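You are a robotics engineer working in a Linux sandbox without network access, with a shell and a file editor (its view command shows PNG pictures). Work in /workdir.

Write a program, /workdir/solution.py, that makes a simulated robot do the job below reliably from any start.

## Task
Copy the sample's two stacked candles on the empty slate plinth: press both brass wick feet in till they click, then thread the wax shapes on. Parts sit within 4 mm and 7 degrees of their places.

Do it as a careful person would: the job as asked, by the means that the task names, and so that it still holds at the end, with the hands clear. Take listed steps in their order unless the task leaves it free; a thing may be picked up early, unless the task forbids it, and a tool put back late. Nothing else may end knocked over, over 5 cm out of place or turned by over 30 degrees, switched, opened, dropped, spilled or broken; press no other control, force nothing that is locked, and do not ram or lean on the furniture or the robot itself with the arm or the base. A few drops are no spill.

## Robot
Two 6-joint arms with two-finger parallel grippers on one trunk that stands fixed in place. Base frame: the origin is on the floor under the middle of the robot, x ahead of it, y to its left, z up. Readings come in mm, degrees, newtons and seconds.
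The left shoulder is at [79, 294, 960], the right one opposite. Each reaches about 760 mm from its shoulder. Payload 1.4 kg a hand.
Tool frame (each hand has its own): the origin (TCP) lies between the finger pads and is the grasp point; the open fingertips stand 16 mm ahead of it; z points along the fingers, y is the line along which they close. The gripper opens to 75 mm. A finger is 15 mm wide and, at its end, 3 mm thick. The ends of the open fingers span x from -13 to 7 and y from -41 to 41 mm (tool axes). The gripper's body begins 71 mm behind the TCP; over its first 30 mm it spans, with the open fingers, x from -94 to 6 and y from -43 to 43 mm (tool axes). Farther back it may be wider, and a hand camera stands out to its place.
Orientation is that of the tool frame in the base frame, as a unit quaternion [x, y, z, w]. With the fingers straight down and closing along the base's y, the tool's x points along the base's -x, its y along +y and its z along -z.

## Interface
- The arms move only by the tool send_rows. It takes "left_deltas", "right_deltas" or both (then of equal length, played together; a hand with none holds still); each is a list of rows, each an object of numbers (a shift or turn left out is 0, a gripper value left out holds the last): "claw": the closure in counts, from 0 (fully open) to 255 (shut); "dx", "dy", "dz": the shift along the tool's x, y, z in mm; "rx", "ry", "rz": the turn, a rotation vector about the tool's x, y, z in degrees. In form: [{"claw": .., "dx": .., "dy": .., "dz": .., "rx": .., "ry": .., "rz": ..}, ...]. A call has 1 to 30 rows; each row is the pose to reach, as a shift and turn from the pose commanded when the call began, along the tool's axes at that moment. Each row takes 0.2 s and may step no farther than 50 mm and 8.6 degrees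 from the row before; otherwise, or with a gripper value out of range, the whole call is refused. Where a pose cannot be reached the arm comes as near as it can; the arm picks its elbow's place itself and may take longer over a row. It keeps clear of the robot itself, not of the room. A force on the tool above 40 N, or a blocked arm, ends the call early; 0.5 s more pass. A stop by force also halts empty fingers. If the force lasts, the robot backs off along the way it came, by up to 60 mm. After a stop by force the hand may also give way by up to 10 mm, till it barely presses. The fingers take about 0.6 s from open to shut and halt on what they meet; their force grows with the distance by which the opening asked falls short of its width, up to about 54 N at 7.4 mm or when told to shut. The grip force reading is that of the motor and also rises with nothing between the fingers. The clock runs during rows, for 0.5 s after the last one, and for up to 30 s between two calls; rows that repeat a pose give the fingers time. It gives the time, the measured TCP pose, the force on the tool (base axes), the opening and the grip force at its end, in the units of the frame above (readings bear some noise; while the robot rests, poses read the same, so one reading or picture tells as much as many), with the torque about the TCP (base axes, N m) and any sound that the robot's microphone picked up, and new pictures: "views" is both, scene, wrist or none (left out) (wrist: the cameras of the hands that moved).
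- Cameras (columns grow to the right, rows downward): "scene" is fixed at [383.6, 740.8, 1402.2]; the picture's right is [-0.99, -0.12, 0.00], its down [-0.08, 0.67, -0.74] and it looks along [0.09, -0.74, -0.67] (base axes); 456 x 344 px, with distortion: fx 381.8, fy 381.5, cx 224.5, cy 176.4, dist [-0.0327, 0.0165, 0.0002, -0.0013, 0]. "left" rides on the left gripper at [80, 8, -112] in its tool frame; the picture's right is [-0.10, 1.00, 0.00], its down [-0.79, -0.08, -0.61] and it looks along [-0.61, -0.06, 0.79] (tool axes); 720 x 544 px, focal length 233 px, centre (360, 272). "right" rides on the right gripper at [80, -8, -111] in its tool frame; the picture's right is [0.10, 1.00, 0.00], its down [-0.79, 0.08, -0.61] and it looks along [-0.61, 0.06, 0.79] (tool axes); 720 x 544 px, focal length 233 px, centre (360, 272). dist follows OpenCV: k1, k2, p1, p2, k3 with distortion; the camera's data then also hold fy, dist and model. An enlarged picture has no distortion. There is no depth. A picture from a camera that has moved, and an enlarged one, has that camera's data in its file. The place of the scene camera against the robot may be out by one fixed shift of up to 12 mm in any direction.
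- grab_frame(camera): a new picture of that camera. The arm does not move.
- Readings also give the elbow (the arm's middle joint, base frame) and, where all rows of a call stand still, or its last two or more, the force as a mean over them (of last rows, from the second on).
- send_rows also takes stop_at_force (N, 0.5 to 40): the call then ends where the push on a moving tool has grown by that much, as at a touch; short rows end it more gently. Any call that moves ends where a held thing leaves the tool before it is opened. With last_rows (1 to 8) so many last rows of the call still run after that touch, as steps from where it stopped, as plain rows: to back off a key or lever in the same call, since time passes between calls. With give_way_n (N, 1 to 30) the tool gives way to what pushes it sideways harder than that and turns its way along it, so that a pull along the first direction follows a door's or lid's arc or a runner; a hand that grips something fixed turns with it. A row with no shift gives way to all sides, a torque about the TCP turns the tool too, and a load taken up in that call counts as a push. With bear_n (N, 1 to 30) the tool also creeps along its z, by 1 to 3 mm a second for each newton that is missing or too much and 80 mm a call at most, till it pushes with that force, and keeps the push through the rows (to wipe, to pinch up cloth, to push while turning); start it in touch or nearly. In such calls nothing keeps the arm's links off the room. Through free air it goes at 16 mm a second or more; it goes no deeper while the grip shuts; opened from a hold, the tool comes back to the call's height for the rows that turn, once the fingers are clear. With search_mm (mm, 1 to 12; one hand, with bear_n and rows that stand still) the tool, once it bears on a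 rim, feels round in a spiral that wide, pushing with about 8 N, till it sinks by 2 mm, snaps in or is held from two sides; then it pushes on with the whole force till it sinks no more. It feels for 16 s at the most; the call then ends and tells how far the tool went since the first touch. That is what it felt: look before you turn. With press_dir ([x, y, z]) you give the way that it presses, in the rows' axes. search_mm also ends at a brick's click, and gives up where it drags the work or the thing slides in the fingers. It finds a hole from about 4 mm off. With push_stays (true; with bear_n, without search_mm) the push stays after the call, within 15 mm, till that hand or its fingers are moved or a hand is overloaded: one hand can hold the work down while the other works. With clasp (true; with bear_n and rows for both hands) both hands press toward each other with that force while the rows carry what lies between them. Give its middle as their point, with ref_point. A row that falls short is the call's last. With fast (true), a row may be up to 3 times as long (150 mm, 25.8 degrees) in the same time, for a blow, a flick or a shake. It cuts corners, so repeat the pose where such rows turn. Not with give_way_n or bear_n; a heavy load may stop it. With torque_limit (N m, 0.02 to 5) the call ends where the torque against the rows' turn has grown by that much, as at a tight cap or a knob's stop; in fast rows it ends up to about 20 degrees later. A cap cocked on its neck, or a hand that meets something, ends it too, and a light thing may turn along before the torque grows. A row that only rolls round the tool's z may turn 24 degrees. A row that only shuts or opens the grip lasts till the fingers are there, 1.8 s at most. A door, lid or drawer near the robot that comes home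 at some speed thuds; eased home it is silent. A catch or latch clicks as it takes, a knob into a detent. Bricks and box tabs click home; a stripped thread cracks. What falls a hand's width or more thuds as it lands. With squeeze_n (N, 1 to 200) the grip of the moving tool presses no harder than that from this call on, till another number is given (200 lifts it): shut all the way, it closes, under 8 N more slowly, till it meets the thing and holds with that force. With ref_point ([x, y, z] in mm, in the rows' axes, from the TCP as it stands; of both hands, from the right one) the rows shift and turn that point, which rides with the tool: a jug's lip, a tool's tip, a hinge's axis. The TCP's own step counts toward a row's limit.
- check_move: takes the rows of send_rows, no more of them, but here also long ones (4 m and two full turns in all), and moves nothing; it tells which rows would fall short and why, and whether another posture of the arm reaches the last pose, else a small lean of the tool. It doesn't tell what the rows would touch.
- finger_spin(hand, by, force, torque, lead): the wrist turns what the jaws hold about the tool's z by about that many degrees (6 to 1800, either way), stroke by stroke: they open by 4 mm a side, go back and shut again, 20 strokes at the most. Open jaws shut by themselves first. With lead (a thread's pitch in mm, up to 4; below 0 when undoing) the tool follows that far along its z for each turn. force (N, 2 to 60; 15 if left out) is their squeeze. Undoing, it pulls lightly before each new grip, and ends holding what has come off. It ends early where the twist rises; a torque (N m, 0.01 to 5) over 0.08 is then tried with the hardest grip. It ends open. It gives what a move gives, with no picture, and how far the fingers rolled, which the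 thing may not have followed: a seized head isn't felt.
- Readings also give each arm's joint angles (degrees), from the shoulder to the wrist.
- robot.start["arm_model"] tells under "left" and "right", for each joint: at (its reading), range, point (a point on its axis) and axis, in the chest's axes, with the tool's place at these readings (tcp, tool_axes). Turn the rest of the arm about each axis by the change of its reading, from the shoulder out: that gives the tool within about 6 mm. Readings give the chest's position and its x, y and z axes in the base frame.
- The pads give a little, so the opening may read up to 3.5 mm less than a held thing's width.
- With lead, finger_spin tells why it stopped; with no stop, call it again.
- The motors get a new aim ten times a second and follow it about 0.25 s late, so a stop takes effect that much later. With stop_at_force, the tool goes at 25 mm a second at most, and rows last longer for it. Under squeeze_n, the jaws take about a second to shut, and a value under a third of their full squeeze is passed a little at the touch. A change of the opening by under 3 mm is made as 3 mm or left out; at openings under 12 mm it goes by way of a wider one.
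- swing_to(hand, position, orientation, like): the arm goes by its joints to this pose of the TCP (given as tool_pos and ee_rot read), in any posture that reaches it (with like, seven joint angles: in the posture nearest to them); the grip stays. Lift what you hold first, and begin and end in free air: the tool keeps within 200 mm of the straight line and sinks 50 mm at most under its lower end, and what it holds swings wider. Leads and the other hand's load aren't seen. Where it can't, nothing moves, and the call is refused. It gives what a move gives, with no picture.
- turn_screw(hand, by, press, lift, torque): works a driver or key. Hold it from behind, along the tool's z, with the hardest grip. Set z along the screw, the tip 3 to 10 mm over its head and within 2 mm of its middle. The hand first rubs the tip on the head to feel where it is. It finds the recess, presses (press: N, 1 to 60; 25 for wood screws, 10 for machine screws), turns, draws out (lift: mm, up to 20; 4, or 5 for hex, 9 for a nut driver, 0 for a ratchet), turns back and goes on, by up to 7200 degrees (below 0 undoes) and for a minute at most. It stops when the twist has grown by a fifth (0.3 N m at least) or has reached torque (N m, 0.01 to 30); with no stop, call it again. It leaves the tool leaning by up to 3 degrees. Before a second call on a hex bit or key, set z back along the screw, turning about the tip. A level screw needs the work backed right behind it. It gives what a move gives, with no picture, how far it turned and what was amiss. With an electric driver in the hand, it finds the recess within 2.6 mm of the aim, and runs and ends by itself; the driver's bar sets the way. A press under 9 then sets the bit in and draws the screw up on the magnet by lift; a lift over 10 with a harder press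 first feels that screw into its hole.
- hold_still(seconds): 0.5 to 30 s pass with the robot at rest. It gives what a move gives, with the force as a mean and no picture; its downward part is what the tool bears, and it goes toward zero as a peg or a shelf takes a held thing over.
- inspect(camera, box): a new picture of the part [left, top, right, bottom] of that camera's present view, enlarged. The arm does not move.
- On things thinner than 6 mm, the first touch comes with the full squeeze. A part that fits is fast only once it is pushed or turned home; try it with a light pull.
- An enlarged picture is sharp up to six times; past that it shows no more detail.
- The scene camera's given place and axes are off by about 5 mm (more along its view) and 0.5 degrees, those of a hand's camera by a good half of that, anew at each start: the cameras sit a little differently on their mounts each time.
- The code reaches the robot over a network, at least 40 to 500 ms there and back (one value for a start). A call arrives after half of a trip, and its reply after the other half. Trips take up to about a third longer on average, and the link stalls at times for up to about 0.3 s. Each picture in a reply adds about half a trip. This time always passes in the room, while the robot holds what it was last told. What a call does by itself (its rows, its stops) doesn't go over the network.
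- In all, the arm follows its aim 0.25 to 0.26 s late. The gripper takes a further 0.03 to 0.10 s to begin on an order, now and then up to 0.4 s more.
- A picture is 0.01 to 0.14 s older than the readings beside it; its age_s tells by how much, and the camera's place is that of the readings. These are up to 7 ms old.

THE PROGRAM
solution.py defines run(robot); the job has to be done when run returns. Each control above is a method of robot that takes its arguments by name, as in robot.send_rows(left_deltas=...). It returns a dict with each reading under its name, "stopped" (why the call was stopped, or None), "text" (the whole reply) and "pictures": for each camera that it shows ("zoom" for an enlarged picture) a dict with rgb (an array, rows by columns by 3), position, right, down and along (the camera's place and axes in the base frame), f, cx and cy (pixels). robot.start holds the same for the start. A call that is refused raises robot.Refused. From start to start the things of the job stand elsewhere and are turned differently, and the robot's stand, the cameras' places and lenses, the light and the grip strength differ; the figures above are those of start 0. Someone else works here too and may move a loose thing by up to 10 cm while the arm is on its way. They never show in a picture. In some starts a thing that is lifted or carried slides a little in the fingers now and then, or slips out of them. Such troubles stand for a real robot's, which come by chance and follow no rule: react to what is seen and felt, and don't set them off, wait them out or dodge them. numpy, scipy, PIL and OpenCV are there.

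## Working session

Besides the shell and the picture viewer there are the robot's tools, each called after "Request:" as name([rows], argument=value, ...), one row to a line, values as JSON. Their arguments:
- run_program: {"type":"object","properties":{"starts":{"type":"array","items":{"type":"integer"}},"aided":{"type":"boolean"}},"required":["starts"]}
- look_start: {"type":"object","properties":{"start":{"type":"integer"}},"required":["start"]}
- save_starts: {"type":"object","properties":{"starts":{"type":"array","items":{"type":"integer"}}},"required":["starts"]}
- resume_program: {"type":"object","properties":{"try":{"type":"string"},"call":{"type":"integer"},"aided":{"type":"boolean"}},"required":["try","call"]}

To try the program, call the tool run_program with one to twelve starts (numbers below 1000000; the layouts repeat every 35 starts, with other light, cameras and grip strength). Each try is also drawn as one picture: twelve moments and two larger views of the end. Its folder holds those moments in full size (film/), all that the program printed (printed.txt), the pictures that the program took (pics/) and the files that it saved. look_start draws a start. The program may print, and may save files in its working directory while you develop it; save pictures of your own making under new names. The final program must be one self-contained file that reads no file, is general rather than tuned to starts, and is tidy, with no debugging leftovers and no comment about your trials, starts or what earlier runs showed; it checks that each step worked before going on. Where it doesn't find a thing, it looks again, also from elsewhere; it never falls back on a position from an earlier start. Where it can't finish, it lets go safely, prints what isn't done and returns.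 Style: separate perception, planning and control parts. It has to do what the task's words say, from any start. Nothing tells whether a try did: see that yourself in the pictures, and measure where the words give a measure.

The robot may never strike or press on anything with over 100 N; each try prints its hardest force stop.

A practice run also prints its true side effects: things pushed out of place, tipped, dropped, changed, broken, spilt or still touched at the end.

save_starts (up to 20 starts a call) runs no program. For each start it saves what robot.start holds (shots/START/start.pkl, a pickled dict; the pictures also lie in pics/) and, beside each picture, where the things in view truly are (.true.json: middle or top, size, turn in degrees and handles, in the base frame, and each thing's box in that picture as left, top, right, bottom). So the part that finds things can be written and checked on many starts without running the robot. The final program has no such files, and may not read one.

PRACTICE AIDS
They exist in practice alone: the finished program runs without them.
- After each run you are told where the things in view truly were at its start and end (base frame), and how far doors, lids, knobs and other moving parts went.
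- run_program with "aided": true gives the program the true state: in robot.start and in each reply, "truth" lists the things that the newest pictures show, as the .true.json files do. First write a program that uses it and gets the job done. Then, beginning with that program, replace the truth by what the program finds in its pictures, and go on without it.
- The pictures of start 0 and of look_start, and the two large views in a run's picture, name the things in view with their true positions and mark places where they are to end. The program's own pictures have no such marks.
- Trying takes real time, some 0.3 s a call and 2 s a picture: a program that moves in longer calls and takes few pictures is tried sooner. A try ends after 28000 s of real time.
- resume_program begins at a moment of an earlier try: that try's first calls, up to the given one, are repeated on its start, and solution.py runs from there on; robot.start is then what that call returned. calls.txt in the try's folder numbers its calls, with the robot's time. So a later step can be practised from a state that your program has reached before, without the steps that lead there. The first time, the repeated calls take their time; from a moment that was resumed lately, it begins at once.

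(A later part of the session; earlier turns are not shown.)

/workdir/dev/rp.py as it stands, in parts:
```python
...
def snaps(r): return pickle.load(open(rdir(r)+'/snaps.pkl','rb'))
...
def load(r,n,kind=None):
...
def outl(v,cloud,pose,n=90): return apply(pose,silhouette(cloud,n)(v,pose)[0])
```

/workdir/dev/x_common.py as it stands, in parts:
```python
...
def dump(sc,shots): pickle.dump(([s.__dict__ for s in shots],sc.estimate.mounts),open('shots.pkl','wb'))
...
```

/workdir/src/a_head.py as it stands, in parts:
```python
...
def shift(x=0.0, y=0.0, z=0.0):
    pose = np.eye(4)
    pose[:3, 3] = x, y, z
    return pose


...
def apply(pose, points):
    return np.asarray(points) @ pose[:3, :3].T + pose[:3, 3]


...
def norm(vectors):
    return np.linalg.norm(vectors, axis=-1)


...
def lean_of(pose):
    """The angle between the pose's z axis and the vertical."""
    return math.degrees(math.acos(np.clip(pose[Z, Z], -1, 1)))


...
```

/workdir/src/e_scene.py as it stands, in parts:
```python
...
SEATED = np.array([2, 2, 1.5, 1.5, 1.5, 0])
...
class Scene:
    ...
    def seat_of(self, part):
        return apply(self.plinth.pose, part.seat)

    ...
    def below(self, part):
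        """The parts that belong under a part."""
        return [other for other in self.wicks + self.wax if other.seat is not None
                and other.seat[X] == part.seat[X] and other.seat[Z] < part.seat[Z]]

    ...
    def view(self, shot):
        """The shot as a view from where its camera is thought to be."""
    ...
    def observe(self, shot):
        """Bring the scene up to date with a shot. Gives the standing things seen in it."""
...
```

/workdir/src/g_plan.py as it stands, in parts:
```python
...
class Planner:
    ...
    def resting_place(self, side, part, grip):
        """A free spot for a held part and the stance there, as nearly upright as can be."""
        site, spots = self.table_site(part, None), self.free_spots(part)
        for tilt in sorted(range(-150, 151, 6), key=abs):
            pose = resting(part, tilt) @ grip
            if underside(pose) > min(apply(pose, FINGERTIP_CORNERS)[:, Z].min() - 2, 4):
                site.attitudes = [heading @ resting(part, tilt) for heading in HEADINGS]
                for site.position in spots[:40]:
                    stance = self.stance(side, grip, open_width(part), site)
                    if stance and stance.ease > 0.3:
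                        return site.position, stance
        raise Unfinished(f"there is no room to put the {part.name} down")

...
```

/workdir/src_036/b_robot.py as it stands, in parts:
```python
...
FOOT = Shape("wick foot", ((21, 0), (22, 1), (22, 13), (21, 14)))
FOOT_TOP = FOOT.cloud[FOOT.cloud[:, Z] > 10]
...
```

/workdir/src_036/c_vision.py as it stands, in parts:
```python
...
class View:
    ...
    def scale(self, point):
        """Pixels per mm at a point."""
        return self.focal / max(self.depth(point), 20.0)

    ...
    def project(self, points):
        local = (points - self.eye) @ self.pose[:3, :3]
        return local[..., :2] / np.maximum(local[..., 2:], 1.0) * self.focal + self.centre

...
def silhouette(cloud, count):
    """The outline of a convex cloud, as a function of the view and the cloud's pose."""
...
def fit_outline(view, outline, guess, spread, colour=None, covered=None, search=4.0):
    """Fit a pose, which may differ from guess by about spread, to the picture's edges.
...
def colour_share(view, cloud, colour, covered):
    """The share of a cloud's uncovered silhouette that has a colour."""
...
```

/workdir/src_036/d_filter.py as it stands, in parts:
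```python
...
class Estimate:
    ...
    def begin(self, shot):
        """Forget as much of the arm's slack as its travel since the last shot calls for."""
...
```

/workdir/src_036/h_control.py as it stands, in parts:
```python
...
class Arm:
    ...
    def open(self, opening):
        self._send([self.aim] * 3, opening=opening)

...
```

```bash
cd /workdir && awk '/==  cream rosette/{f=1} f{print; n++} n>95{exit}' runs/038_start97/log.txt | cut -c1-200
```

```text
 203  388.7 ==  cream rosette
 203  388.7   plan [353.8 201.1] left h100 ease 0.88 lean -16.0 tcp [ 1.7 18.1] y 0.0 roll 0.0 via None 0.6s
 207  403.8   look #207 left f233 n=5 P 0.2s
 209  407.5   settle 1 [ 0.8 -0.4  1.5]
 211  408.5   look #211 left f868 n=1 0.1s
 212  409.9   settle 1 [1.  0.7 1.4]
 215  412.7   settle 3 [ 0.8 -0.4 -0.3]
 217  415.7   close 45.2
 217  415.7   inland [118.2] [60.  0.]
 218  417.5    HEARD None stopped in row 6 (left hand): the held thing left the tool; the commanded pose is now the measured one
 218  417.5 SETBACK stopped in row 6 (left hand): the held thing left the tool; the commanded pose is now the measured one
 221  419.9   close 0.0
 223  421.5   look #223 left f233 n=3 P 0.1s
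 224  421.5   examine #224 cream rosette at [352.5 203.8] True standing (array([352.7, 202.3, 740. ]), 0) true [([344.0, 199.0, 749.0], 0)]
 224  421.5   plan [352.7 202.3] left h-80 ease 0.88 lean 45.0 tcp [-4.2 17.1] y 0.0 roll 0.0 via None 0.7s
 227  434.7   look #227 left f233 n=9 P 0.2s
 229  439.7   settle 1 [1.2 0.8 1.5]
 231  440.7   look #231 left f792 n=1 0.1s
 232  442.3   settle 1 [-0.1 -0.1  1. ]
 233  443.4   settle 1 [ 0.4 -0.   1.1]
 235  446.4   close 45.1
 235  446.4   inland [117.6] [60.  0.]
 236  448.2    HEARD None stopped in row 5 (left hand): the held thing left the tool; the commanded pose is now the measured one
 236  448.2 SETBACK stopped in row 5 (left hand): the held thing left the tool; the commanded pose is now the measured one
 238  450.9   close 0.0
 240  452.5   look #240 left f233 n=1 0.1s cream rosette:missing>mounted@[432.4  39.1]
 241  452.5   flutes None true -4.5 0
 246  470.0   look #246 right f647 n=4 P 0.1s
 247  470.0   flutes None true -4.5 0
 252  487.5   look #252 left f619 n=4 P 0.1s
 253  487.5   flutes None true -4.5 0
 255  490.9   look #255 left f737 n=5 P 0.1s
 256  490.9   flutes None true -4.6 0
 258  494.8   look #258 left f508 n=5 P 0.2s
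 259  494.8   flutes None true -4.6 0
 264  511.8   look #264 right f764 n=5 P 0.2s
 265  511.8   flutes None true -4.6 0
 267  518.1   look #267 right f608 n=2 P 0.1s
 268  518.1   flutes None true -4.7 0
 270  523.4   look #270 right f558 n=3 P 0.1s
 271  523.4   flutes None true -4.7 0
 276  543.9   look #276 left f584 n=3 P 0.1s
 276  543.9 SETBACK the flutes of the cream rosette do not show
 276  543.9 ==  cream rosette
 277  543.9   flutes None true -4.7 0
 282  562.5   look #282 right f645 n=4 P 0.1s
 283  562.5   flutes None true -4.6 0
 288  580.2   look #288 left f621 n=4 P 0.2s
 289  580.2   flutes None true -4.6 0
 291  583.5   look #291 left f736 n=5 P 0.2s
 292  583.5   flutes None true -4.6 0
 294  587.4   look #294 left f510 n=4 P 0.1s
 295  587.4   flutes None true -4.7 0
 300  604.3   look #300 right f759 n=5 P 0.2s
 301  604.3   flutes None true -4.7 0
 303  610.7   look #303 right f606 n=2 P 0.1s
 304  610.7   flutes None true -4.7 0
 306  615.9   look #306 right f558 n=3 P 0.1s
 307  615.9   flutes None true -4.7 0
 312  636.5   look #312 left f583 n=3 P 0.1s
 312  636.5 SETBACK the flutes of the cream rosette do not show
 312  636.5 ==  cream rosette
 313  636.5   flutes None true -4.7 0
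 318  655.1   look #318 right f643 n=4 P 0.1s
 319  655.1   flutes None true -4.7 0
 324  672.8   look #324 left f621 n=4 P 0.1s
 325  672.8   flutes None true -4.7 0
 327  676.1   look #327 left f733 n=5 P 0.1s
 328  676.1   flutes None true -4.7 0
 330  680.0   look #330 left f510 n=4 P 0.1s
 331  680.0   flutes None true -4.8 0
 336  697.0   look #336 right f766 n=5 P 0.1s
 337  697.0   flutes None true -4.8 0
 339  703.3   look #339 right f610 n=2 P 0.1s
 340  703.3   flutes None true -4.9 0
 342  708.6   look #342 right f561 n=3 P 0.1s
 343  708.6   flutes None true -4.9 0
 348  729.0   look #348 left f584 n=3 P 0.1s
 348  729.0 SETBACK the flutes of the cream rosette do not show
 348  729.0 ==  cream rosette
 349  729.0   flutes None true -4.9 0
 354  747.6   look #354 right f643 n=4 P 0.1s
 355  747.6   flutes None true -4.9 0
 360  765.2   look #360 left f624 n=4 P 0.1s
 361  765.2   flutes None true -4.9 0
 363  768.5   look #363 left f739 n=5 P 0.1s
 364  768.5   flutes None true -4.9 0
 366  772.4   look #366 left f508 n=5 P 0.1s
 367  772.4   flutes None true -4.9 0
 372  789.2   look #372 right f770 n=5 P 0.1s
 373  789.2   flutes None true -4.9 0
 375  795.6   look #375 right f610 n=2 P 0.1s
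 376  795.6   flutes None true -5.0 0
 378  800.9   look #378 right f559 n=3 P 0.1s
 379  800.9   flutes None true -5.0 0
 384  821.5   look #384 left f582 n=3 P 0.1s
```

```bash
cd /workdir/dev && cat vz.py mont.py && cat > q1.py <<'E'
from rp import *
sc,sh,a=load('38.97',240,'observe')
sc.estimate.begin(sh);v=sc.view(sh)
p=[t for t in sc.wax if t.name=='cream rosette'][0]
pose=shift(*sc.seat_of(p))
fit=fit_outline(v,silhouette(p.cloud,56),pose,SEATED,p.colour,search=2)
print(fit.seen,fit.support,fit.scatter,(fit.pose-pose)[:3,3],lean_of(fit.pose),colour_share(v,apply(pose,p.cloud),p.colour,v.hand),v.scale(pose[:3,3]))
im=sh.picture['rgb'][...,::-1].copy();im=cv2.resize(im,None,fx=2,fy=2)
for q in v.project(outl(v,p.cloud,fit.pose,30)): cv2.circle(im,(int(q[0]*2+1),int(q[1]*2+1)),1,(255,0,0),-1)
cv2.imwrite('/workdir/a.png',im)
E
python3 q1.py; sed -n 1,208p ../src/b_robot.py
```

```text
import numpy as np,cv2
def draw(v,sets,centre=None,r=None,size=480,gain=1.0):
    if centre is None: M=np.array([[size/720,0,0],[0,size/720,0.]]);wh=(size,int(size*544/720))
    else:
        c=v.project(centre);r=v.scale(centre)*r;k=size/2/r;M=np.array([[k,0,size/2-c[0]*k],[0,k,size/2-c[1]*k]]);wh=(size,size)
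    im=cv2.warpAffine((np.clip(v.image*gain,0,1)*255).astype(np.uint8)[...,::-1].copy(),M,wh,flags=cv2.INTER_CUBIC)
    for pts,col in zip(sets,((0,255,0),(0,0,255),(255,255,0),(255,0,255))*20):
        px=v.project(pts) if pts.shape[-1]==3 else pts
        for q in px: cv2.circle(im,tuple(np.round(16*(M@np.r_[np.clip(q,-3000,3000),1])).astype(int)),12,col,-1,cv2.LINE_AA,4)
    return im
def ring(r,z,n=60):
    a=np.linspace(0,6.283,n);return np.c_[r*np.cos(a),r*np.sin(a),a*0+z]
import sys,cv2,numpy as np
def mont(ims,cols,out,w=None,labels=None):
    if w: ims=[cv2.resize(i,(w,int(round(w*ims[0].shape[0]/ims[0].shape[1]))),interpolation=cv2.INTER_AREA if w<i.shape[1] else cv2.INTER_CUBIC) for i in ims]
    ims=[np.ascontiguousarray(i) for i in ims]
    if labels:
        for i,l in zip(ims,labels):
            cv2.putText(i,str(l),(4,16),0,0.5,(0,0,0),3);cv2.putText(i,str(l),(4,16),0,0.5,(0,255,255),1)
    while len(ims)%cols: ims.append(ims[0]*0)
    cv2.imwrite(out,np.vstack([np.hstack(ims[i:i+cols]) for i in range(0,len(ims),cols)]))
if __name__=='__main__':
    fs=sys.argv[4:]
    mont([cv2.imread(f) for f in fs],int(sys.argv[2]),sys.argv[1],int(sys.argv[3]),[f.split('/')[-1][:-4] for f in fs])
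0.8035714285714286 0.7111111111111111 0.5950816854001098 [-1.0814352  -0.89570215 -3.34621707] 3.568183749969496 0.3815789473684211 0.7498599211027772
# ======================================================================================
# The robot
# ======================================================================================

SIDES = {"left": 1, "right": -1}
SHOULDER = {side: shift(60, 300 * sign, 960) for side, sign in SIDES.items()}
SHOULDER_OFFSET, UPPER_ARM, FOREARM, WRIST_LINK = 20.0, 264.0, 252.25, 74.0
FOREARM_BEND = 13.76
WRIST_TO_TCP = shift(44.0, 0.0, 166.3)
JOINT_AXES = (Z, Y, Y, Y, X, Z)
JOINT_RANGE = np.array([[-140, 140], [-25, 116], [28, 155], [-86, 86], [-86, 86], [-116, 116]])
LINK_WEIGHTS = np.array([0.0, 11.8, 9.3, 3.9, 0.0, 7.8])  # N, lumped at each link's end
HAND_CENTRE = np.array([-44.0, 0.0, -100.0])
JOINT_GIVE = np.degrees(1 / np.array([80, 80, 80, 10, 10, 10]))  # per N m
FULL_OPENING = 75.0
GRIP_POINT = np.array([0.0, 0.0, 6.0])  # where a held part's axis crosses the pads
FINGERTIP_CORNERS = lattice((-6, 6), (0,), (14,))
PALM, PALM_EDGE = -64.0, 6.0  # the gripper's body lies behind this z and this x
TRUNK = np.array([-60.0, 0.0, 865.0])
SHELF = lattice((-100, 160), (-450, 450), (810, 865))  # the robot's own, under its shoulders

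# Straight edges of a fingertip in tool axes, y counted from its pad.
FINGERTIP_EDGES = np.array([
    [(6.0, 3.1, 12.2), (6.3, 7.2, -13.0)],
    [(6.0, -0.1, 13.2), (6.0, 3.1, 13.2)],
    [(6.0, -0.1, 13.2), (-5.7, -0.1, 13.2)],
    [(-5.7, -0.1, 13.2), (-26.8, 0.3, -10.8)],
])


def joint_frames(joints):
    """The frames of the six joints and of the TCP, seen from the shoulder."""
    links = (
        np.eye(4),
        shift(x=SHOULDER_OFFSET),
        shift(z=UPPER_ARM) @ turn(Y, -FOREARM_BEND),
        shift(z=FOREARM) @ turn(Y, FOREARM_BEND),
        shift(z=WRIST_LINK),
        np.eye(4),
    )
    frames = [np.eye(4)]
    for link, axis, angle in zip(links, JOINT_AXES, joints):
        frames.append(frames[-1] @ link @ turn(axis, angle))
    return np.array(frames[1:] + [frames[-1] @ WRIST_TO_TCP])


def joints_for(pose):
    """Elbow-up joint angles for a TCP pose seen from the shoulder.

    Beyond the arm's reach the elbow comes out straight, at the end of its range.
    """
    x, y, z = pose[:3, 3] - pose[:3, :3] @ WRIST_TO_TCP[:3, 3]
    heading = math.atan2(y, x)
    hand = turn(Z, -math.degrees(heading)) @ pose
    pitch = math.atan2(hand[X, Z], hand[Z, Z]) % math.tau
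    out = math.hypot(x, y) - SHOULDER_OFFSET - WRIST_LINK * math.sin(pitch)
    up = z - WRIST_LINK * math.cos(pitch)
    cosine = (out**2 + up**2 - UPPER_ARM**2 - FOREARM**2) / (2 * UPPER_ARM * FOREARM)
    bend = math.acos(max(-1.0, min(1.0, cosine)))
    shoulder = math.atan2(out, up) - math.atan2(
        FOREARM * math.sin(bend), UPPER_ARM + FOREARM * math.cos(bend))
    elbow = bend + math.radians(FOREARM_BEND)
    yaw = -math.asin(max(-1.0, min(1.0, hand[Y, Z])))
    roll = math.atan2(hand[Y, X], hand[Y, Y])
    return np.degrees([heading, shoulder, elbow, pitch - shoulder - elbow, yaw, roll])


def joint_axes(frames):
    return frames[np.arange(6), :3, JOINT_AXES]


def gravity_torques(joints):
    """What the arm's own weight puts on each joint, in N m."""
    frames = joint_frames(joints)
    ends = np.vstack([frames[1:6, :3, 3], apply(frames[6], HAND_CENTRE)])
    levers = np.array([LINK_WEIGHTS[i:] @ (ends[i:] - frames[i, :3, 3]) for i in range(6)])
    return (np.cross(levers, -UP) * joint_axes(frames)).sum(axis=1) / 1000


def joint_torques(joints, force):
    """What each joint exerts for a force at the TCP, in N m."""
    frames = joint_frames(joints)
    return np.cross(joint_axes(frames), frames[6, :3, 3] - frames[:6, :3, 3]) @ force / 1000


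def hand_pose(position, heading, lean):
    """A TCP pose with level jaws, the fingers leaning from straight down towards heading."""
    return shift(*position) @ turn(Z, heading) @ turn(Y, 180 - lean)


# ======================================================================================
# The parts
# ======================================================================================

TABLE = 740.0
PLINTH_SIZE = np.array([200.0, 96.0, 20.0])
SOCKETS = (-52.0, 52.0)  # along the plinth, whose name plate faces its -y
SOCKET_FLOOR = 15.0
WICK_HEIGHT = 142.0
FLUTES, FLUTE_DEPTH = 16, 1.1  # round a rosette
FLUTE_PITCH = 360 / FLUTES


@dataclass(frozen=True)
class Shape:
    """A convex solid of revolution standing on its origin."""

    name: str
    profile: tuple  # (radius, height) from the bottom up

    @cached_property
    def cloud(self):
        angles = np.linspace(0, math.tau, 64, endpoint=False)
        return np.array([(r * math.cos(a), r * math.sin(a), z)
                         for r, z in self.profile for a in angles])

    @property
    def radius(self):
        return max(r for r, _ in self.profile)

    @property
    def height(self):
        return self.profile[-1][1]

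    @property
    def reversible(self):
        """Whether the shape is the same either way up."""
        return self not in (CONE, FOOT)


DISC = Shape("disc", ((25.5, 0), (27, 1.5), (27, 14.5), (25.5, 16)))
ROSETTE = Shape("rosette", ((21.9, 0), (23.4, 1.5), (23.4, 16.5), (21.9, 18)))
SAUCER = Shape("saucer", ((13, 0), (25, 7), (25, 15), (13, 22)))
BALL = Shape("ball", ((11.75, 0), (16.25, 4.6), (18.5, 10.5), (19, 15),
                      (18.5, 19.5), (16.25, 25.4), (11.75, 30)))
CONE = Shape("cone", ((16, 0), (17, 1), (17, 10), (6.5, 26)))
FOOT = Shape("wick foot", ((21, 0), (22, 1), (22, 13), (21, 14)))
FOOT_TOP = FOOT.cloud[FOOT.cloud[:, Z] > 10]
PLINTH_CLOUD = np.vstack([lattice((-1, 1), (-1, 1), (-1, 1)) * (PLINTH_SIZE / 2 - bevel)
                          for bevel in 0.5 * (1 - np.eye(3))]) + UP * PLINTH_SIZE / 2

WAX_SHAPES = (
    ("red", DISC), ("yellow", DISC), ("teal", DISC),
    ("cream", ROSETTE), ("pink", ROSETTE), ("purple", ROSETTE),
    ("green", SAUCER), ("cream", SAUCER),
    ("orange", BALL), ("red", BALL), ("blue", CONE),
)

# Hue, saturation and value ranges in a picture balanced so that the table top is WOOD.
WOOD = np.array([0.75, 0.62, 0.45], np.float32)
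COLOURS = {
    "red": ((-10, 13), (0.47, 1), (0.2, 2)),
    "pink": ((-25, 8), (0.18, 0.43), (0.4, 2)),
    "orange": ((15, 28), (0.54, 1), (0.3, 2)),
    "yellow": ((36, 56), (0.54, 1), (0.35, 2)),
    "brass": ((30, 56), (0.52, 1), (0.2, 2)),
    "green": ((80, 140), (0.2, 1), (0.15, 2)),
    "teal": ((150, 195), (0.26, 1), (0.15, 2)),
    "blue": ((205, 235), (0.26, 1), (0.2, 2)),
    "purple": ((260, 312), (0.23, 1), (0.18, 2)),
    "cream": ((28, 65), (0.08, 0.28), (0.62, 2)),
    "pale": ((24, 70), (0.04, 0.36), (0.33, 2)),
    "slate": ((0, 360), (0, 0.18), (0.08, 0.55)),
    "wood": ((26, 39), (0.22, 0.51), (0.35, 1.2)),
}
IN_ANY_LIGHT = {"cream": "pale"}


@dataclass(eq=False)
class Thing:
    """A part or a plinth, and what is known of where it is."""

    name: str
    colour: str
    shape: Shape = None  # a plinth has none
    pose: np.ndarray = None  # None until it is found
    state: str = "missing"  # or "standing" (on the table), "fallen", "held", "mounted"
    seat: np.ndarray = None  # where on the plinth it belongs
    seat_turn: float = 0.0  # how a rosette's flutes are turned there

    @property
    def cloud(self):
        return self.shape.cloud if self.shape else PLINTH_CLOUD

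    @property
    def height(self):
        return WICK_HEIGHT if self.shape is FOOT else self.cloud[:, Z].max()

    @property
    def middle(self):
        return apply(self.pose, self.cloud.mean(axis=0))

    @property
    def position(self):
        return footing(self.cloud, self.pose)


def footing(cloud, pose):
    """The point under a cloud's middle that is level with its lowest point."""
    points = apply(pose, cloud)
    return np.r_[points[:, :2].mean(axis=0), points[:, Z].min()]


def resting(part, tilt):
    """The pose of a part that is tilted towards x and rests over the origin."""
    return shift(*-footing(part.cloud, turn(Y, tilt))) @ turn(Y, tilt)
```

View /workdir/a.png

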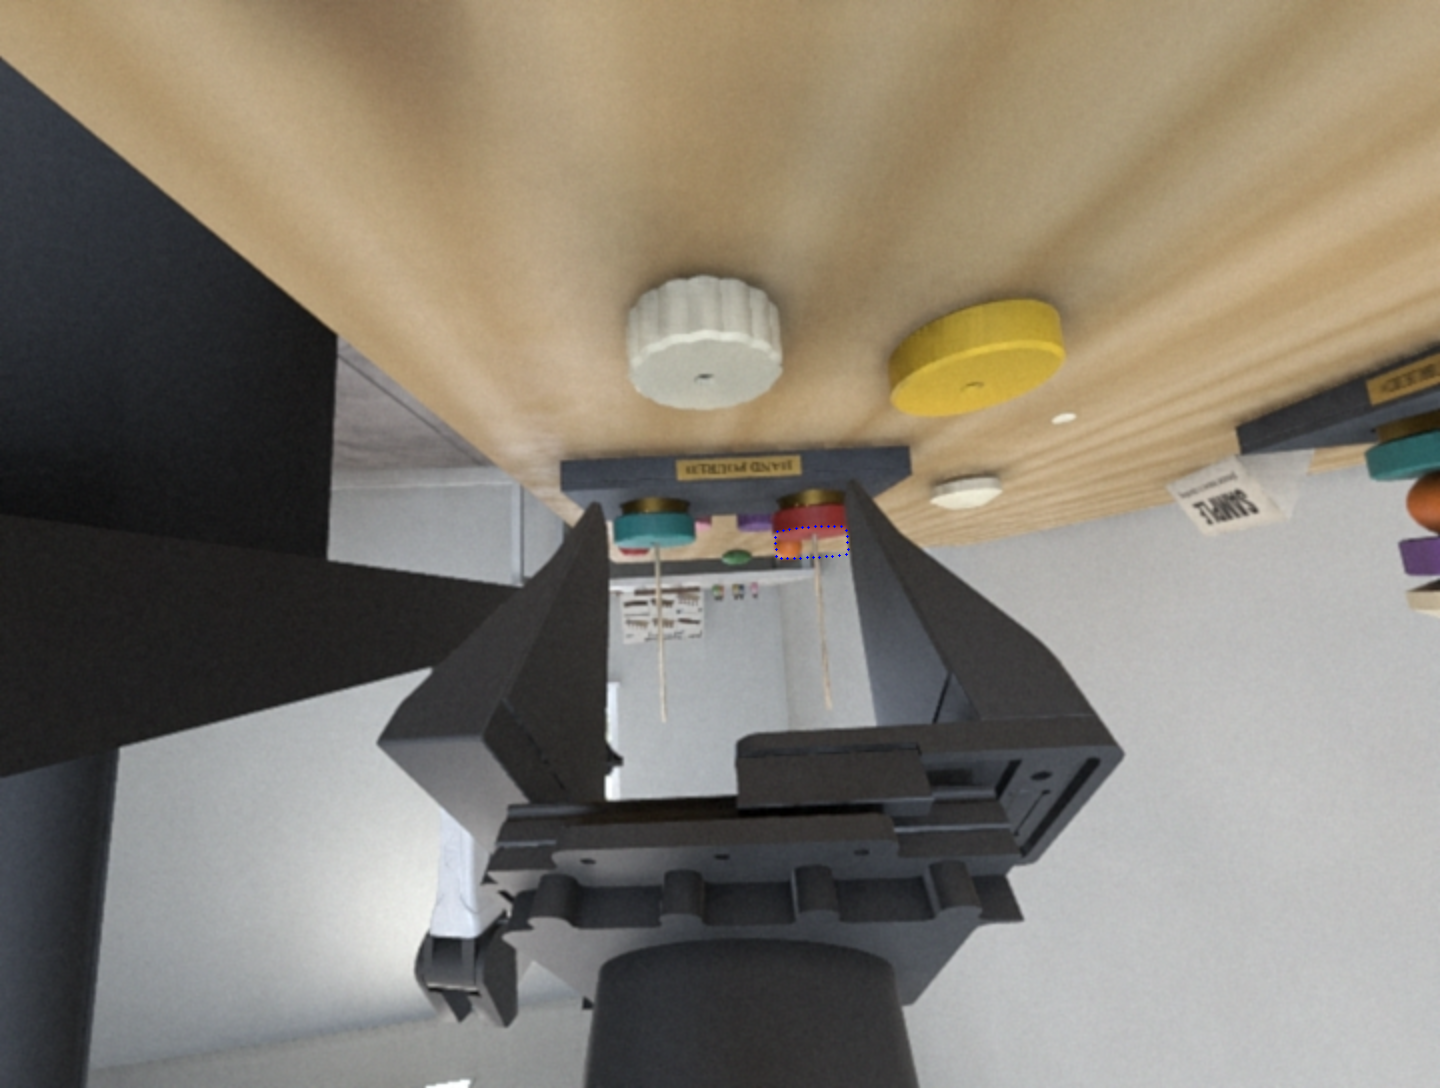

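```bash
cd /workdir/dev && cat > q2.py <<'E'
from rp import *
import pickle
out=[]
runs=[os.path.basename(d) for d in sorted(glob.glob('/workdir/runs/03[5,7,8]_*'))]
runs=runs[int(sys.argv[1])::2]
def tn(t): return t['name'].replace(' wax','').replace(' slate','').replace('finished ','')
for d in runs:
    r=f"{int(d[:3])}.{d.split('start')[1]}"
    try: S=snaps(r)
    except Exception as e: print(r,e);continue
    keys=sorted(k for k in S if k[1]=='observe')
    for i,k in enumerate(keys):
        sc,sh,a=load(r,k[0],'observe')
        if sc.plinth.state!='standing': continue
        c=[p for p in sc.wax+sc.wicks if p.seat is not None and p.state in('missing','standing') and all(o.state=='mounted' for o in sc.below(p))]
        if not c: continue
        st={p:p.state for p in c};near={p:norm((p.position-sc.seat_of(p))[:2]) for p in c}
        if not any(s=='missing' for s in st.values()) and i%3: continue
        sc.observe(sh);v=sc.view(sh)
        for p in c:
            pose=shift(*sc.seat_of(p));cloud=FOOT_TOP if p.shape is FOOT else p.cloud
            fit=fit_outline(v,silhouette(cloud,56),pose,SEATED,p.colour,search=2)
            T=[t for t in sh.truth or [] if tn(t)==p.name and norm(np.array(t['centre'][:2])-pose[:2,3])<12]
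            if not fit:
                if T: print('nofit',r,k,p.name)
                continue
            out.append((r,k[0],p.name,st[p],bool(T),near[p],fit.seen,fit.support,norm((fit.pose-pose)[:3,3]),lean_of(fit.pose),colour_share(v,apply(pose,cloud),p.colour,v.hand),v.scale(pose[:3,3])))
pickle.dump(out,open(f'q2_{sys.argv[1]}.pkl','wb'))
E
export OMP_NUM_THREADS=1; (timeout 560 python3 q2.py 0 & timeout 560 python3 q2.py 1; wait); ls -la q2_*
```

```text
nofit 38.97 (472, 'observe') green saucer
nofit 38.97 (474, 'observe') green saucer
nofit 38.97 (488, 'observe') green saucer
nofit 38.97 (490, 'observe') green saucer
nofit 38.97 (494, 'observe') green saucer
nofit 38.97 (496, 'observe') green saucer
nofit 38.97 (500, 'observe') green saucer
nofit 38.97 (502, 'observe') green saucer
nofit 38.97 (510, 'observe') green saucer
nofit 38.97 (519, 'observe') green saucer
nofit 38.97 (527, 'observe') green saucer
nofit 38.97 (529, 'observe') green saucer
nofit 38.97 (531, 'observe') green saucer
-rw-r--r-- 1 agent agent 90070 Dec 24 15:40 q2_0.pkl
-rw-r--r-- 1 agent agent 88789 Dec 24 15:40 q2_1.pkl
```

```bash
cd /workdir && cat src/g_plan.py
```

```text
# ======================================================================================
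# Planning
# ======================================================================================

CRUISE = TABLE + SOCKET_FLOOR + WICK_HEIGHT + 25  # above everything on the table
HOVER = 45.0
WAX_LEANS, WICK_LEANS = (-26, -16, -8, 0, 15, 30, 45, 50, 54), (-28, 12, 30, 45, 52, 60, 68)
STEEPEST_PRESS = 52  # the greatest lean at which the wrist presses well
GENTLE_DROP = 22.0  # how far a shape may slide down its wick
ROLLING_ROOM = 180.0  # how far from the table's edge a part is best lifted high
GAPS, GAP_EASE = (1, 6, 24), (-2, 0, 1)  # how easy a stance is with so much room round the hand
RIGHTING_LEANS = range(-36, 55, 9)
PRESS_FORCES = (20, 26, 32)
HEADINGS = tuple(turn(Z, heading) for heading in range(0, 360, 10))

# Joint angles of the left arm; the right arm mirrors them.
PARKED = (70, 0, 92, 75, 0, 0)
SURVEY = ((20, 5, 92, 78, 0, 20), (-35, 3, 95, 78, 0, -35), (-30, 25, 66, 76, -12, 70),
          (-30, 30, 55, 76, 0, -25), (-25, 25, 66, 78, 12, -100), (8, 32, 52, 76, 0, -10),
          (15, 25, 66, 78, -12, 95))


def open_width(part):
    if part.shape is FOOT:
        return 26.0 if part.state == "fallen" else 50.0
    return min(2 * part.shape.radius + 18, FULL_OPENING)


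@cache
def hand_spheres(opening):
    """Rows of x, y, z and radius that cover the gripper, the wrist and the camera."""
    finger = []
    for z in np.linspace(14, PALM, 9):
        thickness = np.interp(-z, (-14, 13, 56), (3, 7, 34))
        finger += [(x, y, z) for x in np.linspace(6, z - 21, round((45 - z) / 12))
                   for y in (0, thickness)]
    half = max(55, opening / 2 + 35)
    body = lattice(np.linspace(6, -94, 8), np.linspace(-half, half, 10), (PALM, -95))
    points = np.vstack([*both_fingers(np.array(finger), opening), body])
    return np.vstack([
        np.pad(points, ((0, 0), (0, 1))),
        lattice((-44,), (0,), (-115, -140, -165), (36,)),
        lattice((-83,), (-20, 0, 20), (-114,), (15,)),
        lattice((5, 25, 45, 65), (0,), (-127,), (14,)),
        lattice((84,), (-10, 10), (-123,), (15,)),
    ])


def placed_spheres(pose, spheres):
    return np.c_[apply(pose, spheres[:, :3]), spheres[:, 3]]


def underside(pose, opening=FULL_OPENING):
    """The height of the hand's lowest point."""
    spheres = placed_spheres(pose, hand_spheres(opening))
    return (spheres[:, Z] - spheres[:, 3]).min()


def forearm_spheres(side, pose):
    """Rows of x, y, z and radius that cover the forearm and the motor in front of the wrist."""
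    frames = SHOULDER[side] @ joint_frames(joints_for(invert(SHOULDER[side]) @ pose))
    elbow, wrist, hand = frames[2:5, :3, 3]
    centres = np.vstack([np.linspace(elbow, wrist, 9), np.linspace(wrist, hand, 3)])
    motor = lattice((-50, -74, -98), (-24, 0, 24), WRIST_LINK + np.arange(-48, 25, 24), (16,))
    return np.vstack([np.c_[centres, [35] * 9 + [45] * 3], placed_spheres(frames[3], motor)])


def arm_spheres(side, pose, opening):
    return np.vstack([placed_spheres(pose, hand_spheres(opening)), forearm_spheres(side, pose)])


def headroom(grip):
    """How far up a held part's axis a wick may reach before it nears the gripper's body."""
    origin, axis = invert(grip)[:3, 3], grip[Z, :3]
    length = (PALM - origin[Z]) / min(axis[Z], -0.1)
    return np.inf if origin[X] + length * axis[X] > PALM_EDGE + 5 else length - 6


def grip_for(part, lean):
    """The TCP's pose in a part's frame: as low as the table and the wick let the hand come."""
    grip = hand_pose((0, 0, 0), 0, lean) @ shift(*-GRIP_POINT)
    if part.shape is FOOT:
        height = min(max(WICK_HEIGHT - headroom(grip), 40 - underside(grip)), 85)
    else:
        height = max(3 - apply(grip, FINGERTIP_CORNERS)[:, Z].min(), 9)
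    return shift(z=height) @ grip


def levelled(grip):
    """A grip with level jaws that close on the part's axis, as a pinch leaves it."""
    x, _, z = invert(grip)[:3, 3]
    lean = math.degrees(math.atan2(-grip[Z, X], -grip[Z, Z]))
    return hand_pose((0, 0, 0), 0, lean) @ shift(-x, 0, -z)


def reconciled(expected, seen):
    """The grip as seen; a small change in the distance, which shows poorly, counts by half."""
    change = step_between(expected, seen)
    return shift(x=-change[X] / 2) @ seen if max(abs(change[[X, 3 + Y]])) < 3 else seen


def free_wick(part):
    """How far the wick stands up from a part's seat."""
    return SOCKET_FLOOR + WICK_HEIGHT - part.seat[Z]


def block(pose, length, width, top, radius=0.0):
    """An upright obstacle, as a function that gives the distances of points from it."""
    inverse = invert(pose)

    def distances(points):
        beyond = np.maximum(abs(apply(inverse, points)[:, :2]) - (length / 2, width / 2), 0)
        return norm(np.maximum(np.c_[norm(beyond) - radius, points[:, Z] - top], 0))

    return distances


def post(position, radius, height):
    return block(shift(*position), 0, 0, position[Z] + height, radius)


def heap(cells, top):
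    """The obstacle that stands on some cells of the table's grid."""
    aside = CELL * np.minimum(cv2.distanceTransform(1 - cells, cv2.DIST_L2, 3), 1000)

    def distances(points):
        index = np.round((points - GRID[0, 0])[:, :2] / CELL).astype(int)
        row, column = np.clip(index, 0, np.array(cells.shape) - 1).T
        return np.hypot(aside[row, column], np.maximum(points[:, Z] - top, 0))

    return distances


def clearance(spheres, obstacles):
    return min((distances(spheres[:, :3]) - spheres[:, 3]).min() for distances in obstacles)


OWN_BODY = [block(shift(*SHELF.mean(axis=0)), *np.ptp(SHELF, axis=0)[:2], SHELF.max()),
            *(post(shoulder[:3, 3], 75, 300) for shoulder in SHOULDER.values()),
            post(TRUNK, 90, 600)]


def off_body(pose):
    """How far an open hand at a pose is from the robot's own body."""
    return clearance(placed_spheres(pose, hand_spheres(FULL_OPENING)), OWN_BODY)


def past_shelf(eye, point):
    """How far in front of the robot's shelf the line of sight down to a point passes."""
    return np.interp(SHELF.max(), (point[Z], eye[Z]), (point[X], eye[X])) - SHELF[:, X].max()


def joint_leeway(joints):
    return np.minimum(joints - JOINT_RANGE[:, 0], JOINT_RANGE[:, 1] - joints).min()


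@dataclass
class Site:
    """A place at which a part is taken up or put down."""

    position: np.ndarray
    wick: float  # how far a wick stands up from there
    obstacles: list
    attitudes: tuple = HEADINGS  # the ways in which the part's frame may lie there
    force: float = 0.0  # how hard the part has to be pressed down there


@dataclass
class Stance:
    """How a hand holds a part at a site."""

    side: str
    grip: np.ndarray  # the TCP's pose in the part's frame
    attitude: np.ndarray
    low: float  # how far above the site the part is when the hand can go no lower
    high: float  # the same, when the hand is clear of the site
    ease: float = 0.0  # up to 1, with room to spare in the joints and round the hand

    def at(self, position, rise=0.0):
        return shift(*(position + UP * rise)) @ self.attitude @ self.grip


class Planner:
    """Chooses arms, grips, viewpoints and routes."""

    def __init__(self, scene):
        self.scene, self.estimate = scene, scene.estimate
        self.tried = []  # the parts and the stances chosen for them so far

    def obstacles(self, ignoring):
        scene, found = self.scene, []
        for thing in {scene.sample, *scene.known("standing", "fallen", "mounted")} - set(ignoring):
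            points = apply(thing.pose, thing.cloud) - thing.position
            if thing.shape:
                found.append(post(thing.position, norm(points[:, :2]).max(), points[:, Z].max()))
            else:
                found.append(block(thing.pose, *PLINTH_SIZE[:2], TABLE + PLINTH_SIZE[Z]))
            if thing.shape is FOOT:
                found.append(post(apply(thing.pose, UP * WICK_HEIGHT), 10, 5))
        found += [post(apply(scene.sample.pose, (x, 0, SOCKET_FLOOR)), DISC.radius + 4, WICK_HEIGHT)
                  for x in SOCKETS]
        return found + OWN_BODY + [heap(scene.clutter(), TABLE + 55)]

    def table_site(self, part, position):
        return Site(position, WICK_HEIGHT if part.shape is FOOT else 0.0, self.obstacles([part]))

    def seat_site(self, part):
        obstacles = self.obstacles([part, self.scene.plinth, *self.scene.below(part)])
        return Site(self.scene.seat_of(part), free_wick(part), obstacles,
                    force=PRESS_FORCES[1] * (part.shape is FOOT))

    def leeway(self, side, pose):
        """How far the joints are from their limits at a pose."""
        return joint_leeway(self.estimate.rough_joints_at(side, pose))

    def can_press(self, side, pose, force):
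        """Whether the robot takes the command under which it presses down at a pose."""
        joints = self.estimate.rough_joints_at(side, pose)
        joints += JOINT_GIVE * joint_torques(joints, -force * UP)
        return joint_leeway(joints) > -3 and off_body(SHOULDER[side] @ joint_frames(joints)[-1]) > 3

    def stance(self, side, grip, opening, site):
        """The easiest stance with a given grip at a site, or None."""
        low = max(site.wick - headroom(grip), 0.0)
        high = max(site.wick + 10 - apply(grip, FINGERTIP_CORNERS)[:, Z].min(), HOVER)
        best = None
        for attitude in site.attitudes:
            stance = Stance(side, grip, attitude, low, high)
            pose = stance.at(site.position, low)
            leeway = self.leeway(side, stance.at(site.position, high))
            if leeway < 1:
                continue
            gap = clearance(arm_spheres(side, pose, opening), site.obstacles)
            leeway = min(leeway, self.leeway(side, pose))
            twist = abs(self.estimate.rough_joints_at(side, pose)[4:]).sum()
            stance.ease = min(leeway / 10, np.interp(gap, GAPS, GAP_EASE)) * (1 - twist / 1000)
            if (gap > GAPS[0] and leeway > 0 and (not best or stance.ease > best.ease)
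                    and self.can_press(side, pose, site.force)):
                best = stance
        return best

    def staleness(self, part, stance):
        """What speaks against a stance because one like it was chosen for a part before."""
        return 0.15 * sum(other is part and earlier.side == stance.side
                          and np.allclose(earlier.grip, stance.grip)
                          for other, earlier in self.tried)

    def carry(self, part, source, target, leans):
        """The merit of the best way to carry a part between two sites, and its first stance."""
        best = (-np.inf, None)
        for side, lean in product(SIDES, leans):
            grip = grip_for(part, lean)
            put = self.stance(side, grip, open_width(part), target)
            take = put and self.stance(side, grip, open_width(part), source)
            if take:
                merit = (min(take.ease, put.ease) - put.low / 50 - (put.low > GENTLE_DROP)
                         - abs(lean - 15) / 300 - max(lean - 45, 0) / 18)
                best = max(best, (merit - self.staleness(part, take), take), key=itemgetter(0))
        return best

    def free_spots(self, part):
        """Places in the middle of the table with room for a part, the nearest first."""
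        cells = GRID[::8, ::8][(self.scene.seen & self.scene.explained)[::8, ::8]]
        cells = cells[(abs(cells[:, :2] - (420, 0)) < (160, 420)).all(axis=1)]
        gaps = np.min([distances(cells) for distances in self.obstacles([part])], axis=0)
        return sorted(cells[gaps > part.shape.radius + 28], key=lambda cell: norm(
            cell - part.position) + norm(cell - self.scene.plinth.position))

    def resting_place(self, side, part, grip):
        """A free spot for a held part and the stance there, as nearly upright as can be."""
        site, spots = self.table_site(part, None), self.free_spots(part)
        for tilt in sorted(range(-150, 151, 6), key=abs):
            pose = resting(part, tilt) @ grip
            if underside(pose) > min(apply(pose, FINGERTIP_CORNERS)[:, Z].min() - 2, 4):
                site.attitudes = [heading @ resting(part, tilt) for heading in HEADINGS]
                for site.position in spots[:40]:
                    stance = self.stance(side, grip, open_width(part), site)
                    if stance and stance.ease > 0.3:
                        return site.position, stance
        raise Unfinished(f"there is no room to put the {part.name} down")

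    def next_move(self, part):
        """The stance to take a part up in, if any, and the spot for changing hands, if any."""
        stance, stop = (self.righting(part), None) if part.state == "fallen" else self.relay(part)
        if stance:
            self.tried.append((part, stance))
        return stance, stop

    def righting(self, part):
        """The stance in which to take a fallen part so that it can be turned upright.

        Where there is no room for that, a wax shape is just moved as it lies.
        """
        beneath = [thing for thing in self.scene.known("standing", "mounted")
                   if thing.position[Z] + thing.height < part.position[Z] + 8]
        site, opening = Site(part.position, 0.0, self.obstacles([part, *beneath])), open_width(part)
        ways = [(shift(*-part.position) @ part.pose @ spin, 0.0) for spin in HEADINGS]
        ways += [(heading, 2.0) for heading in HEADINGS[::2] if part.shape is not FOOT]
        best = (-np.inf, None)
        for (attitude, cost), lean in product(ways, RIGHTING_LEANS):
            site.attitudes = [attitude]
            upright = lean + math.degrees(math.atan2(-attitude[Z, X], attitude[Z, Z]))
            cost += max(abs(upright - 10) - 35, 0) / 80 + abs(lean - 10) / 200 + attitude[Z, Y]**2
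            for side, grip in product(SIDES, slid_grips(part, grip_for(part, upright))[:4:3]):
                if underside(attitude @ grip, opening) > 2:
                    if stance := self.stance(side, grip, opening, site):
                        merit = min(stance.ease, 0.6) - cost - self.staleness(part, stance)
                        best = max(best, (merit, stance), key=itemgetter(0))
        return best[1]

    def relay(self, part):
        """The stance to take a standing part up in, and the spot for changing hands, if any."""
        source, seat = self.table_site(part, part.position), self.seat_site(part)
        leans = last_leans = WAX_LEANS
        if part.shape is FOOT:
            leans, last_leans = WICK_LEANS, [lean for lean in WICK_LEANS if lean <= STEEPEST_PRESS]
        merit, take = self.carry(part, source, seat, last_leans)
        move = take, None
        for tried, spot in enumerate(self.free_spots(part)):
            if merit > -0.5 - tried / 20:
                break
            stop = replace(source, position=spot)
            first, take = self.carry(part, source, stop, leans)
            second = self.carry(part, stop, seat, last_leans)[0] if take else first
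            if min(first, second) - 0.8 > merit:
                merit, move = min(first, second) - 0.8, (take, spot)
        return move

    def pinch(self, wick):
        """The stance in which to pinch a mounted wick above its shapes."""
        stack = [part for part in self.scene.known("mounted") if part.seat[X] == wick.seat[X]]
        height = max(sum(part.shape.height for part in stack) + 13, 105)
        site = replace(self.seat_site(wick), obstacles=self.obstacles(stack))
        grips = [hand_pose(UP * height, 0, lean) @ shift(*-GRIP_POINT) for lean in (12, 30, 45)]
        stances = [self.stance(side, grip, open_width(wick), site)
                   for grip, side in product(grips, SIDES)]
        if not any(stances):
            raise Unfinished("no hand can reach a wick whose foot has come out")
        return max(filter(None, stances), key=lambda stance: min(stance.ease, 0.6))

    def aligned(self, part, stance, flutes):
        """A stance at a rosette's seat that makes up for the turn of its flutes in the hand."""
        site, best = self.seat_site(part), (-np.inf, stance)
        heading = heading_of(self.scene.seat_pose(part)) - flutes
        for error in range(-10, 11, 2):
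            site.attitudes = [turn(Z, heading + error + FLUTE_PITCH * i) for i in range(FLUTES)]
            if turned := self.stance(stance.side, stance.grip, open_width(part), site):
                merit = min(turned.ease, 0.3) - abs(error) / 15
                best = max(best, (merit, turned), key=itemgetter(0))
        return best[1]

    def twist(self, part, angle):
        """The stance from which a hand can turn a mounted shape by an angle."""
        site = self.seat_site(part)
        _, stance = max((self.carry(part, replace(site, attitudes=[heading]),
                                    replace(site, attitudes=[turn(Z, angle) @ heading]), WAX_LEANS)
                         for heading in HEADINGS), key=itemgetter(0))
        if stance is None:
            raise Setback(f"no hand can turn the {part.name}")
        self.tried.append((part, stance))
        return stance

    def assign_sockets(self):
        """Give each wick the socket on its own side."""
        sockets = sorted(SOCKETS, key=lambda x: x * self.scene.plinth.pose[Y, X])
        for wick, x in zip(sorted(self.scene.wicks, key=lambda wick: wick.position[Y]), sockets):
            wick.seat = np.array([x, 0, SOCKET_FLOOR])

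    def posed(self, side, joints):
        sign = SIDES[side]
        return self.estimate.tool_pose(side, np.multiply(joints, (sign, 1, 1, 1, sign, sign)))

    def lookout(self, stance, position):
        """A pose above a stance, drawn back so far that the camera sees its site."""
        above = stance.at(position, CRUISE - position[Z])
        lean = math.degrees(math.asin(-above[Z, X]))
        for back in np.linspace(3 * max(lean - 20, 0), 0, 4):
            pose = shift(*back * unit(above[:2, X])) @ above
            if self.leeway(stance.side, pose) > 0 and off_body(pose) > 20:
                break
        return pose

    def viewpoints(self, point, wishes):
        """Arms and poses that show a point, each from another place, near some wished-for ones."""
        found = []
        for side, lean, heading, aside in product(SIDES, (5, 20, 35, 50), range(0, 360, 30),
                                                  (0, -150, 150)):
            pose = hand_pose(point, heading, lean) @ shift(-30, aside)
            pose = pose @ shift(z=(underside(pose) - CRUISE) / math.cos(math.radians(lean)))
            leeway, eye = self.leeway(side, pose), self.estimate.camera_pose(side, pose)[:3, 3]
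            hidden = max(50 - past_shelf(eye, point), 0)
            if leeway > 3 and off_body(pose) > 30:
                cost = norm(wishes - eye).min() - 3 * min(leeway, 20) + 6 * hidden
                found.append((cost, eye, side, pose))
        while found:
            _, eye, side, pose = min(found, key=itemgetter(0))
            found = [option for option in found if norm(option[1] - eye) > 80]
            yield side, pose

    def broadsides(self, plinth):
        """Arms and poses that show the long sides of a plinth."""
        wishes = apply(plinth.pose, lattice((0,), (-280, 280), (220,)))
        return islice(self.viewpoints(plinth.position, wishes), 8)

    def tour(self, side, thing):
        """Arms and poses from which to look for a thing: where it was, and then all over."""
        if thing.pose is not None:
            yield from islice(self.viewpoints(thing.position, thing.position + 280 * UP), 3)
        for side in sorted(SIDES, key=lambda other: other != side):
            yield from ((side, self.posed(side, joints)) for joints in SURVEY)
        for point in lattice(range(-450, 451, 180), (330, 500, 670), (TABLE,))[:, [Y, X, Z]]:
            yield from islice(self.viewpoints(point, point + 280 * UP), 1)

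    def inland(self, side, start, part, grip):
        """Poses that bring a lifted part away from the table's edge, where there is room."""
        start, obstacles = shift(z=HOVER) @ start, set(self.obstacles([part])) - set(OWN_BODY)
        load = np.pad(apply(invert(grip), part.cloud), ((0, 0), (0, 1)))

        def free(pose):
            spheres = [arm_spheres(side, pose, open_width(part)), placed_spheres(pose, load)]
            gap = min(clearance(np.vstack(spheres), obstacles), off_body(pose))
            return gap > 25 and self.leeway(side, pose) > 2

        steps = lattice(range(-120, 121, 30), range(-120, 121, 30), (0,))
        room = np.minimum(self.scene.from_edge(start[:3, 3] + steps), ROLLING_ROOM)
        for step in takewhile(np.any, steps[np.argsort(norm(steps) / 3 - room)]):
            if all(free(shift(*partway) @ start) for partway in np.linspace(0, step, 7)):
                return [start, shift(*step) @ start]
        return []

    def reachable(self, side, pose):
        """The pose nearest to a given one at which the joints are within their range."""
        joints = self.estimate.joints_at(side, pose)
        within = np.clip(joints, *JOINT_RANGE.T)
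        if np.array_equal(joints, within):
            return pose
        joints[[1, 3]] -= (within[2] - joints[2]) / 2  # keeps the aim as the elbow bends
        return self.estimate.tool_pose(side, np.clip(joints, *JOINT_RANGE.T))

    def aloft(self, side, pose, hang=0.0):
        """A reachable pose raised until the hand and what hangs from it clear everything."""
        for _ in range(3):
            rise = max(CRUISE - min(underside(pose), pose[Z, 3] - hang), 0)
            pose = self.reachable(side, shift(z=rise) @ pose)
        return pose

    def route(self, side, start, goal, hang=0.0):
        """Poses that lead up from start and over everything to the place above goal."""
        first, last = (self.estimate.joints_at(side, self.aloft(side, pose, hang))
                       for pose in (start, goal))
        count = 2 + math.ceil((abs(last - first) / (2.5, 2.5, 3, 4, 4, 4.5)).max())
        shares = (1 - np.cos(np.linspace(0, math.pi, count))) / 2
        poses = [self.estimate.tool_pose(side, first + (last - first) * share) for share in shares]
        return [self.aloft(side, pose, hang) for pose in poses]
```

```bash
cd /workdir/dev && cat > q3.py <<'E'
import pickle,numpy as np
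O=pickle.load(open('q2_0.pkl','rb'))+pickle.load(open('q2_1.pkl','rb'))
O=[o for o in O if not(o[0]=='38.97' and o[1]>240)]
np.set_printoptions(precision=2,suppress=True,linewidth=200)
print('cols near seen support dist lean share scale')
T=[o for o in O if o[4]];F=[o for o in O if not o[4]]
print(len(T),len(F))
for n in sorted({o[2] for o in T}):
    A=np.array([o[5:] for o in T if o[2]==n]);print(n.ljust(15),len(A),'min',A.min(0),'max',A.max(0))
print('false ones passing or nearly:')
for o in F:
    if o[6]>.5 and o[7]>.5 and o[8]<5 and o[10]>.25: print(o[:4],np.array(o[5:]))
print('odd true')
for o in T:
    if o[5]>5 or o[7]<.72 or o[10]<.6 or o[11]<1.5: print(o[:4],np.array(o[5:]))
E
python3 q3.py
```

```text
cols near seen support dist lean share scale
272 803
blue cone       18 min [0.   1.   0.96 0.28 0.04 0.88 3.25] max [0.   1.   1.   1.64 1.06 0.99 3.34]
cream rosette   22 min [0.   1.   0.73 1.41 0.09 0.99 3.04] max [0.   1.   0.93 3.35 2.97 1.   4.13]
cream saucer    19 min [0.   1.   0.96 0.56 0.05 0.94 2.99] max [0.   1.   1.   2.38 0.4  1.   3.46]
footed wick     48 min [0.   0.45 0.7  0.31 0.08 0.89 0.84] max [0.21 1.   1.   3.51 2.08 0.96 4.25]
green saucer    20 min [0.   1.   0.93 0.91 0.05 0.85 3.01] max [0.   1.   1.   1.98 0.68 0.97 3.91]
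orange ball     20 min [0.   1.   0.96 0.54 0.07 0.89 3.17] max [0.   1.   1.   2.75 1.97 1.   4.42]
pink rosette    20 min [0.   1.   0.77 0.67 0.34 0.94 3.01] max [0.   1.   0.91 3.74 1.47 0.99 3.27]
purple rosette  19 min [0.   1.   0.79 0.86 0.26 0.93 3.03] max [0.   1.   0.93 3.48 1.85 0.97 4.  ]
red ball        19 min [0.   1.   0.96 0.46 0.12 0.91 3.12] max [0.   1.   1.   1.53 1.81 1.   3.34]
red disc        24 min [0.   0.48 0.95 0.75 0.04 0.88 0.96] max [0.19 1.   1.   2.94 2.05 0.97 3.96]
teal disc       24 min [0.   0.5  0.93 0.89 0.15 0.92 0.87] max [0.06 1.   1.   2.91 2.93 0.97 3.91]
yellow disc     19 min [0.   1.   0.98 0.63 0.02 0.94 2.93] max [0.   1.   1.   1.93 0.84 0.99 3.48]
false ones passing or nearly:
('35.87', 131, 'cream rosette', 'standing') [382.78   1.     0.7    3.41   2.61   0.49   0.55]
('35.87', 329, 'purple rosette', 'missing') [0.   1.   0.88 1.65 1.   0.96 3.06]
('35.87', 379, 'yellow disc', 'missing') [0.   1.   0.98 2.57 0.27 0.96 3.28]
('35.87', 410, 'cream saucer', 'missing') [0.   1.   0.98 1.92 0.25 1.   3.14]
('35.87', 444, 'pink rosette', 'missing') [0.   1.   0.86 3.43 0.59 0.97 3.22]
('35.87', 472, 'red ball', 'missing') [0.   1.   1.   1.12 0.59 0.94 3.32]
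('35.87', 506, 'blue cone', 'missing') [0.   1.   0.98 0.8  0.82 0.99 3.29]
('37.202', 449, 'blue cone', 'missing') [0.   1.   1.   1.08 0.17 0.9  3.32]
('38.103', 59, 'footed wick', 'missing') [5.48 0.93 0.63 3.03 1.13 0.35 0.9 ]
('38.97', 240, 'cream rosette', 'missing') [185.54   0.8    0.64   2.46   1.3    0.39   0.75]
odd true
('35.143', 215, 'red disc', 'missing') [0.19 1.   0.98 2.26 2.05 0.95 0.96]
('37.206', 75, 'footed wick', 'missing') [0.21 1.   1.   0.91 0.68 0.95 0.84]
('37.206', 220, 'teal disc', 'missing') [0.06 1.   1.   2.29 0.52 0.95 0.87]
('38.100', 112, 'footed wick', 'missing') [0.   1.   0.7  2.31 1.58 0.94 3.17]
```

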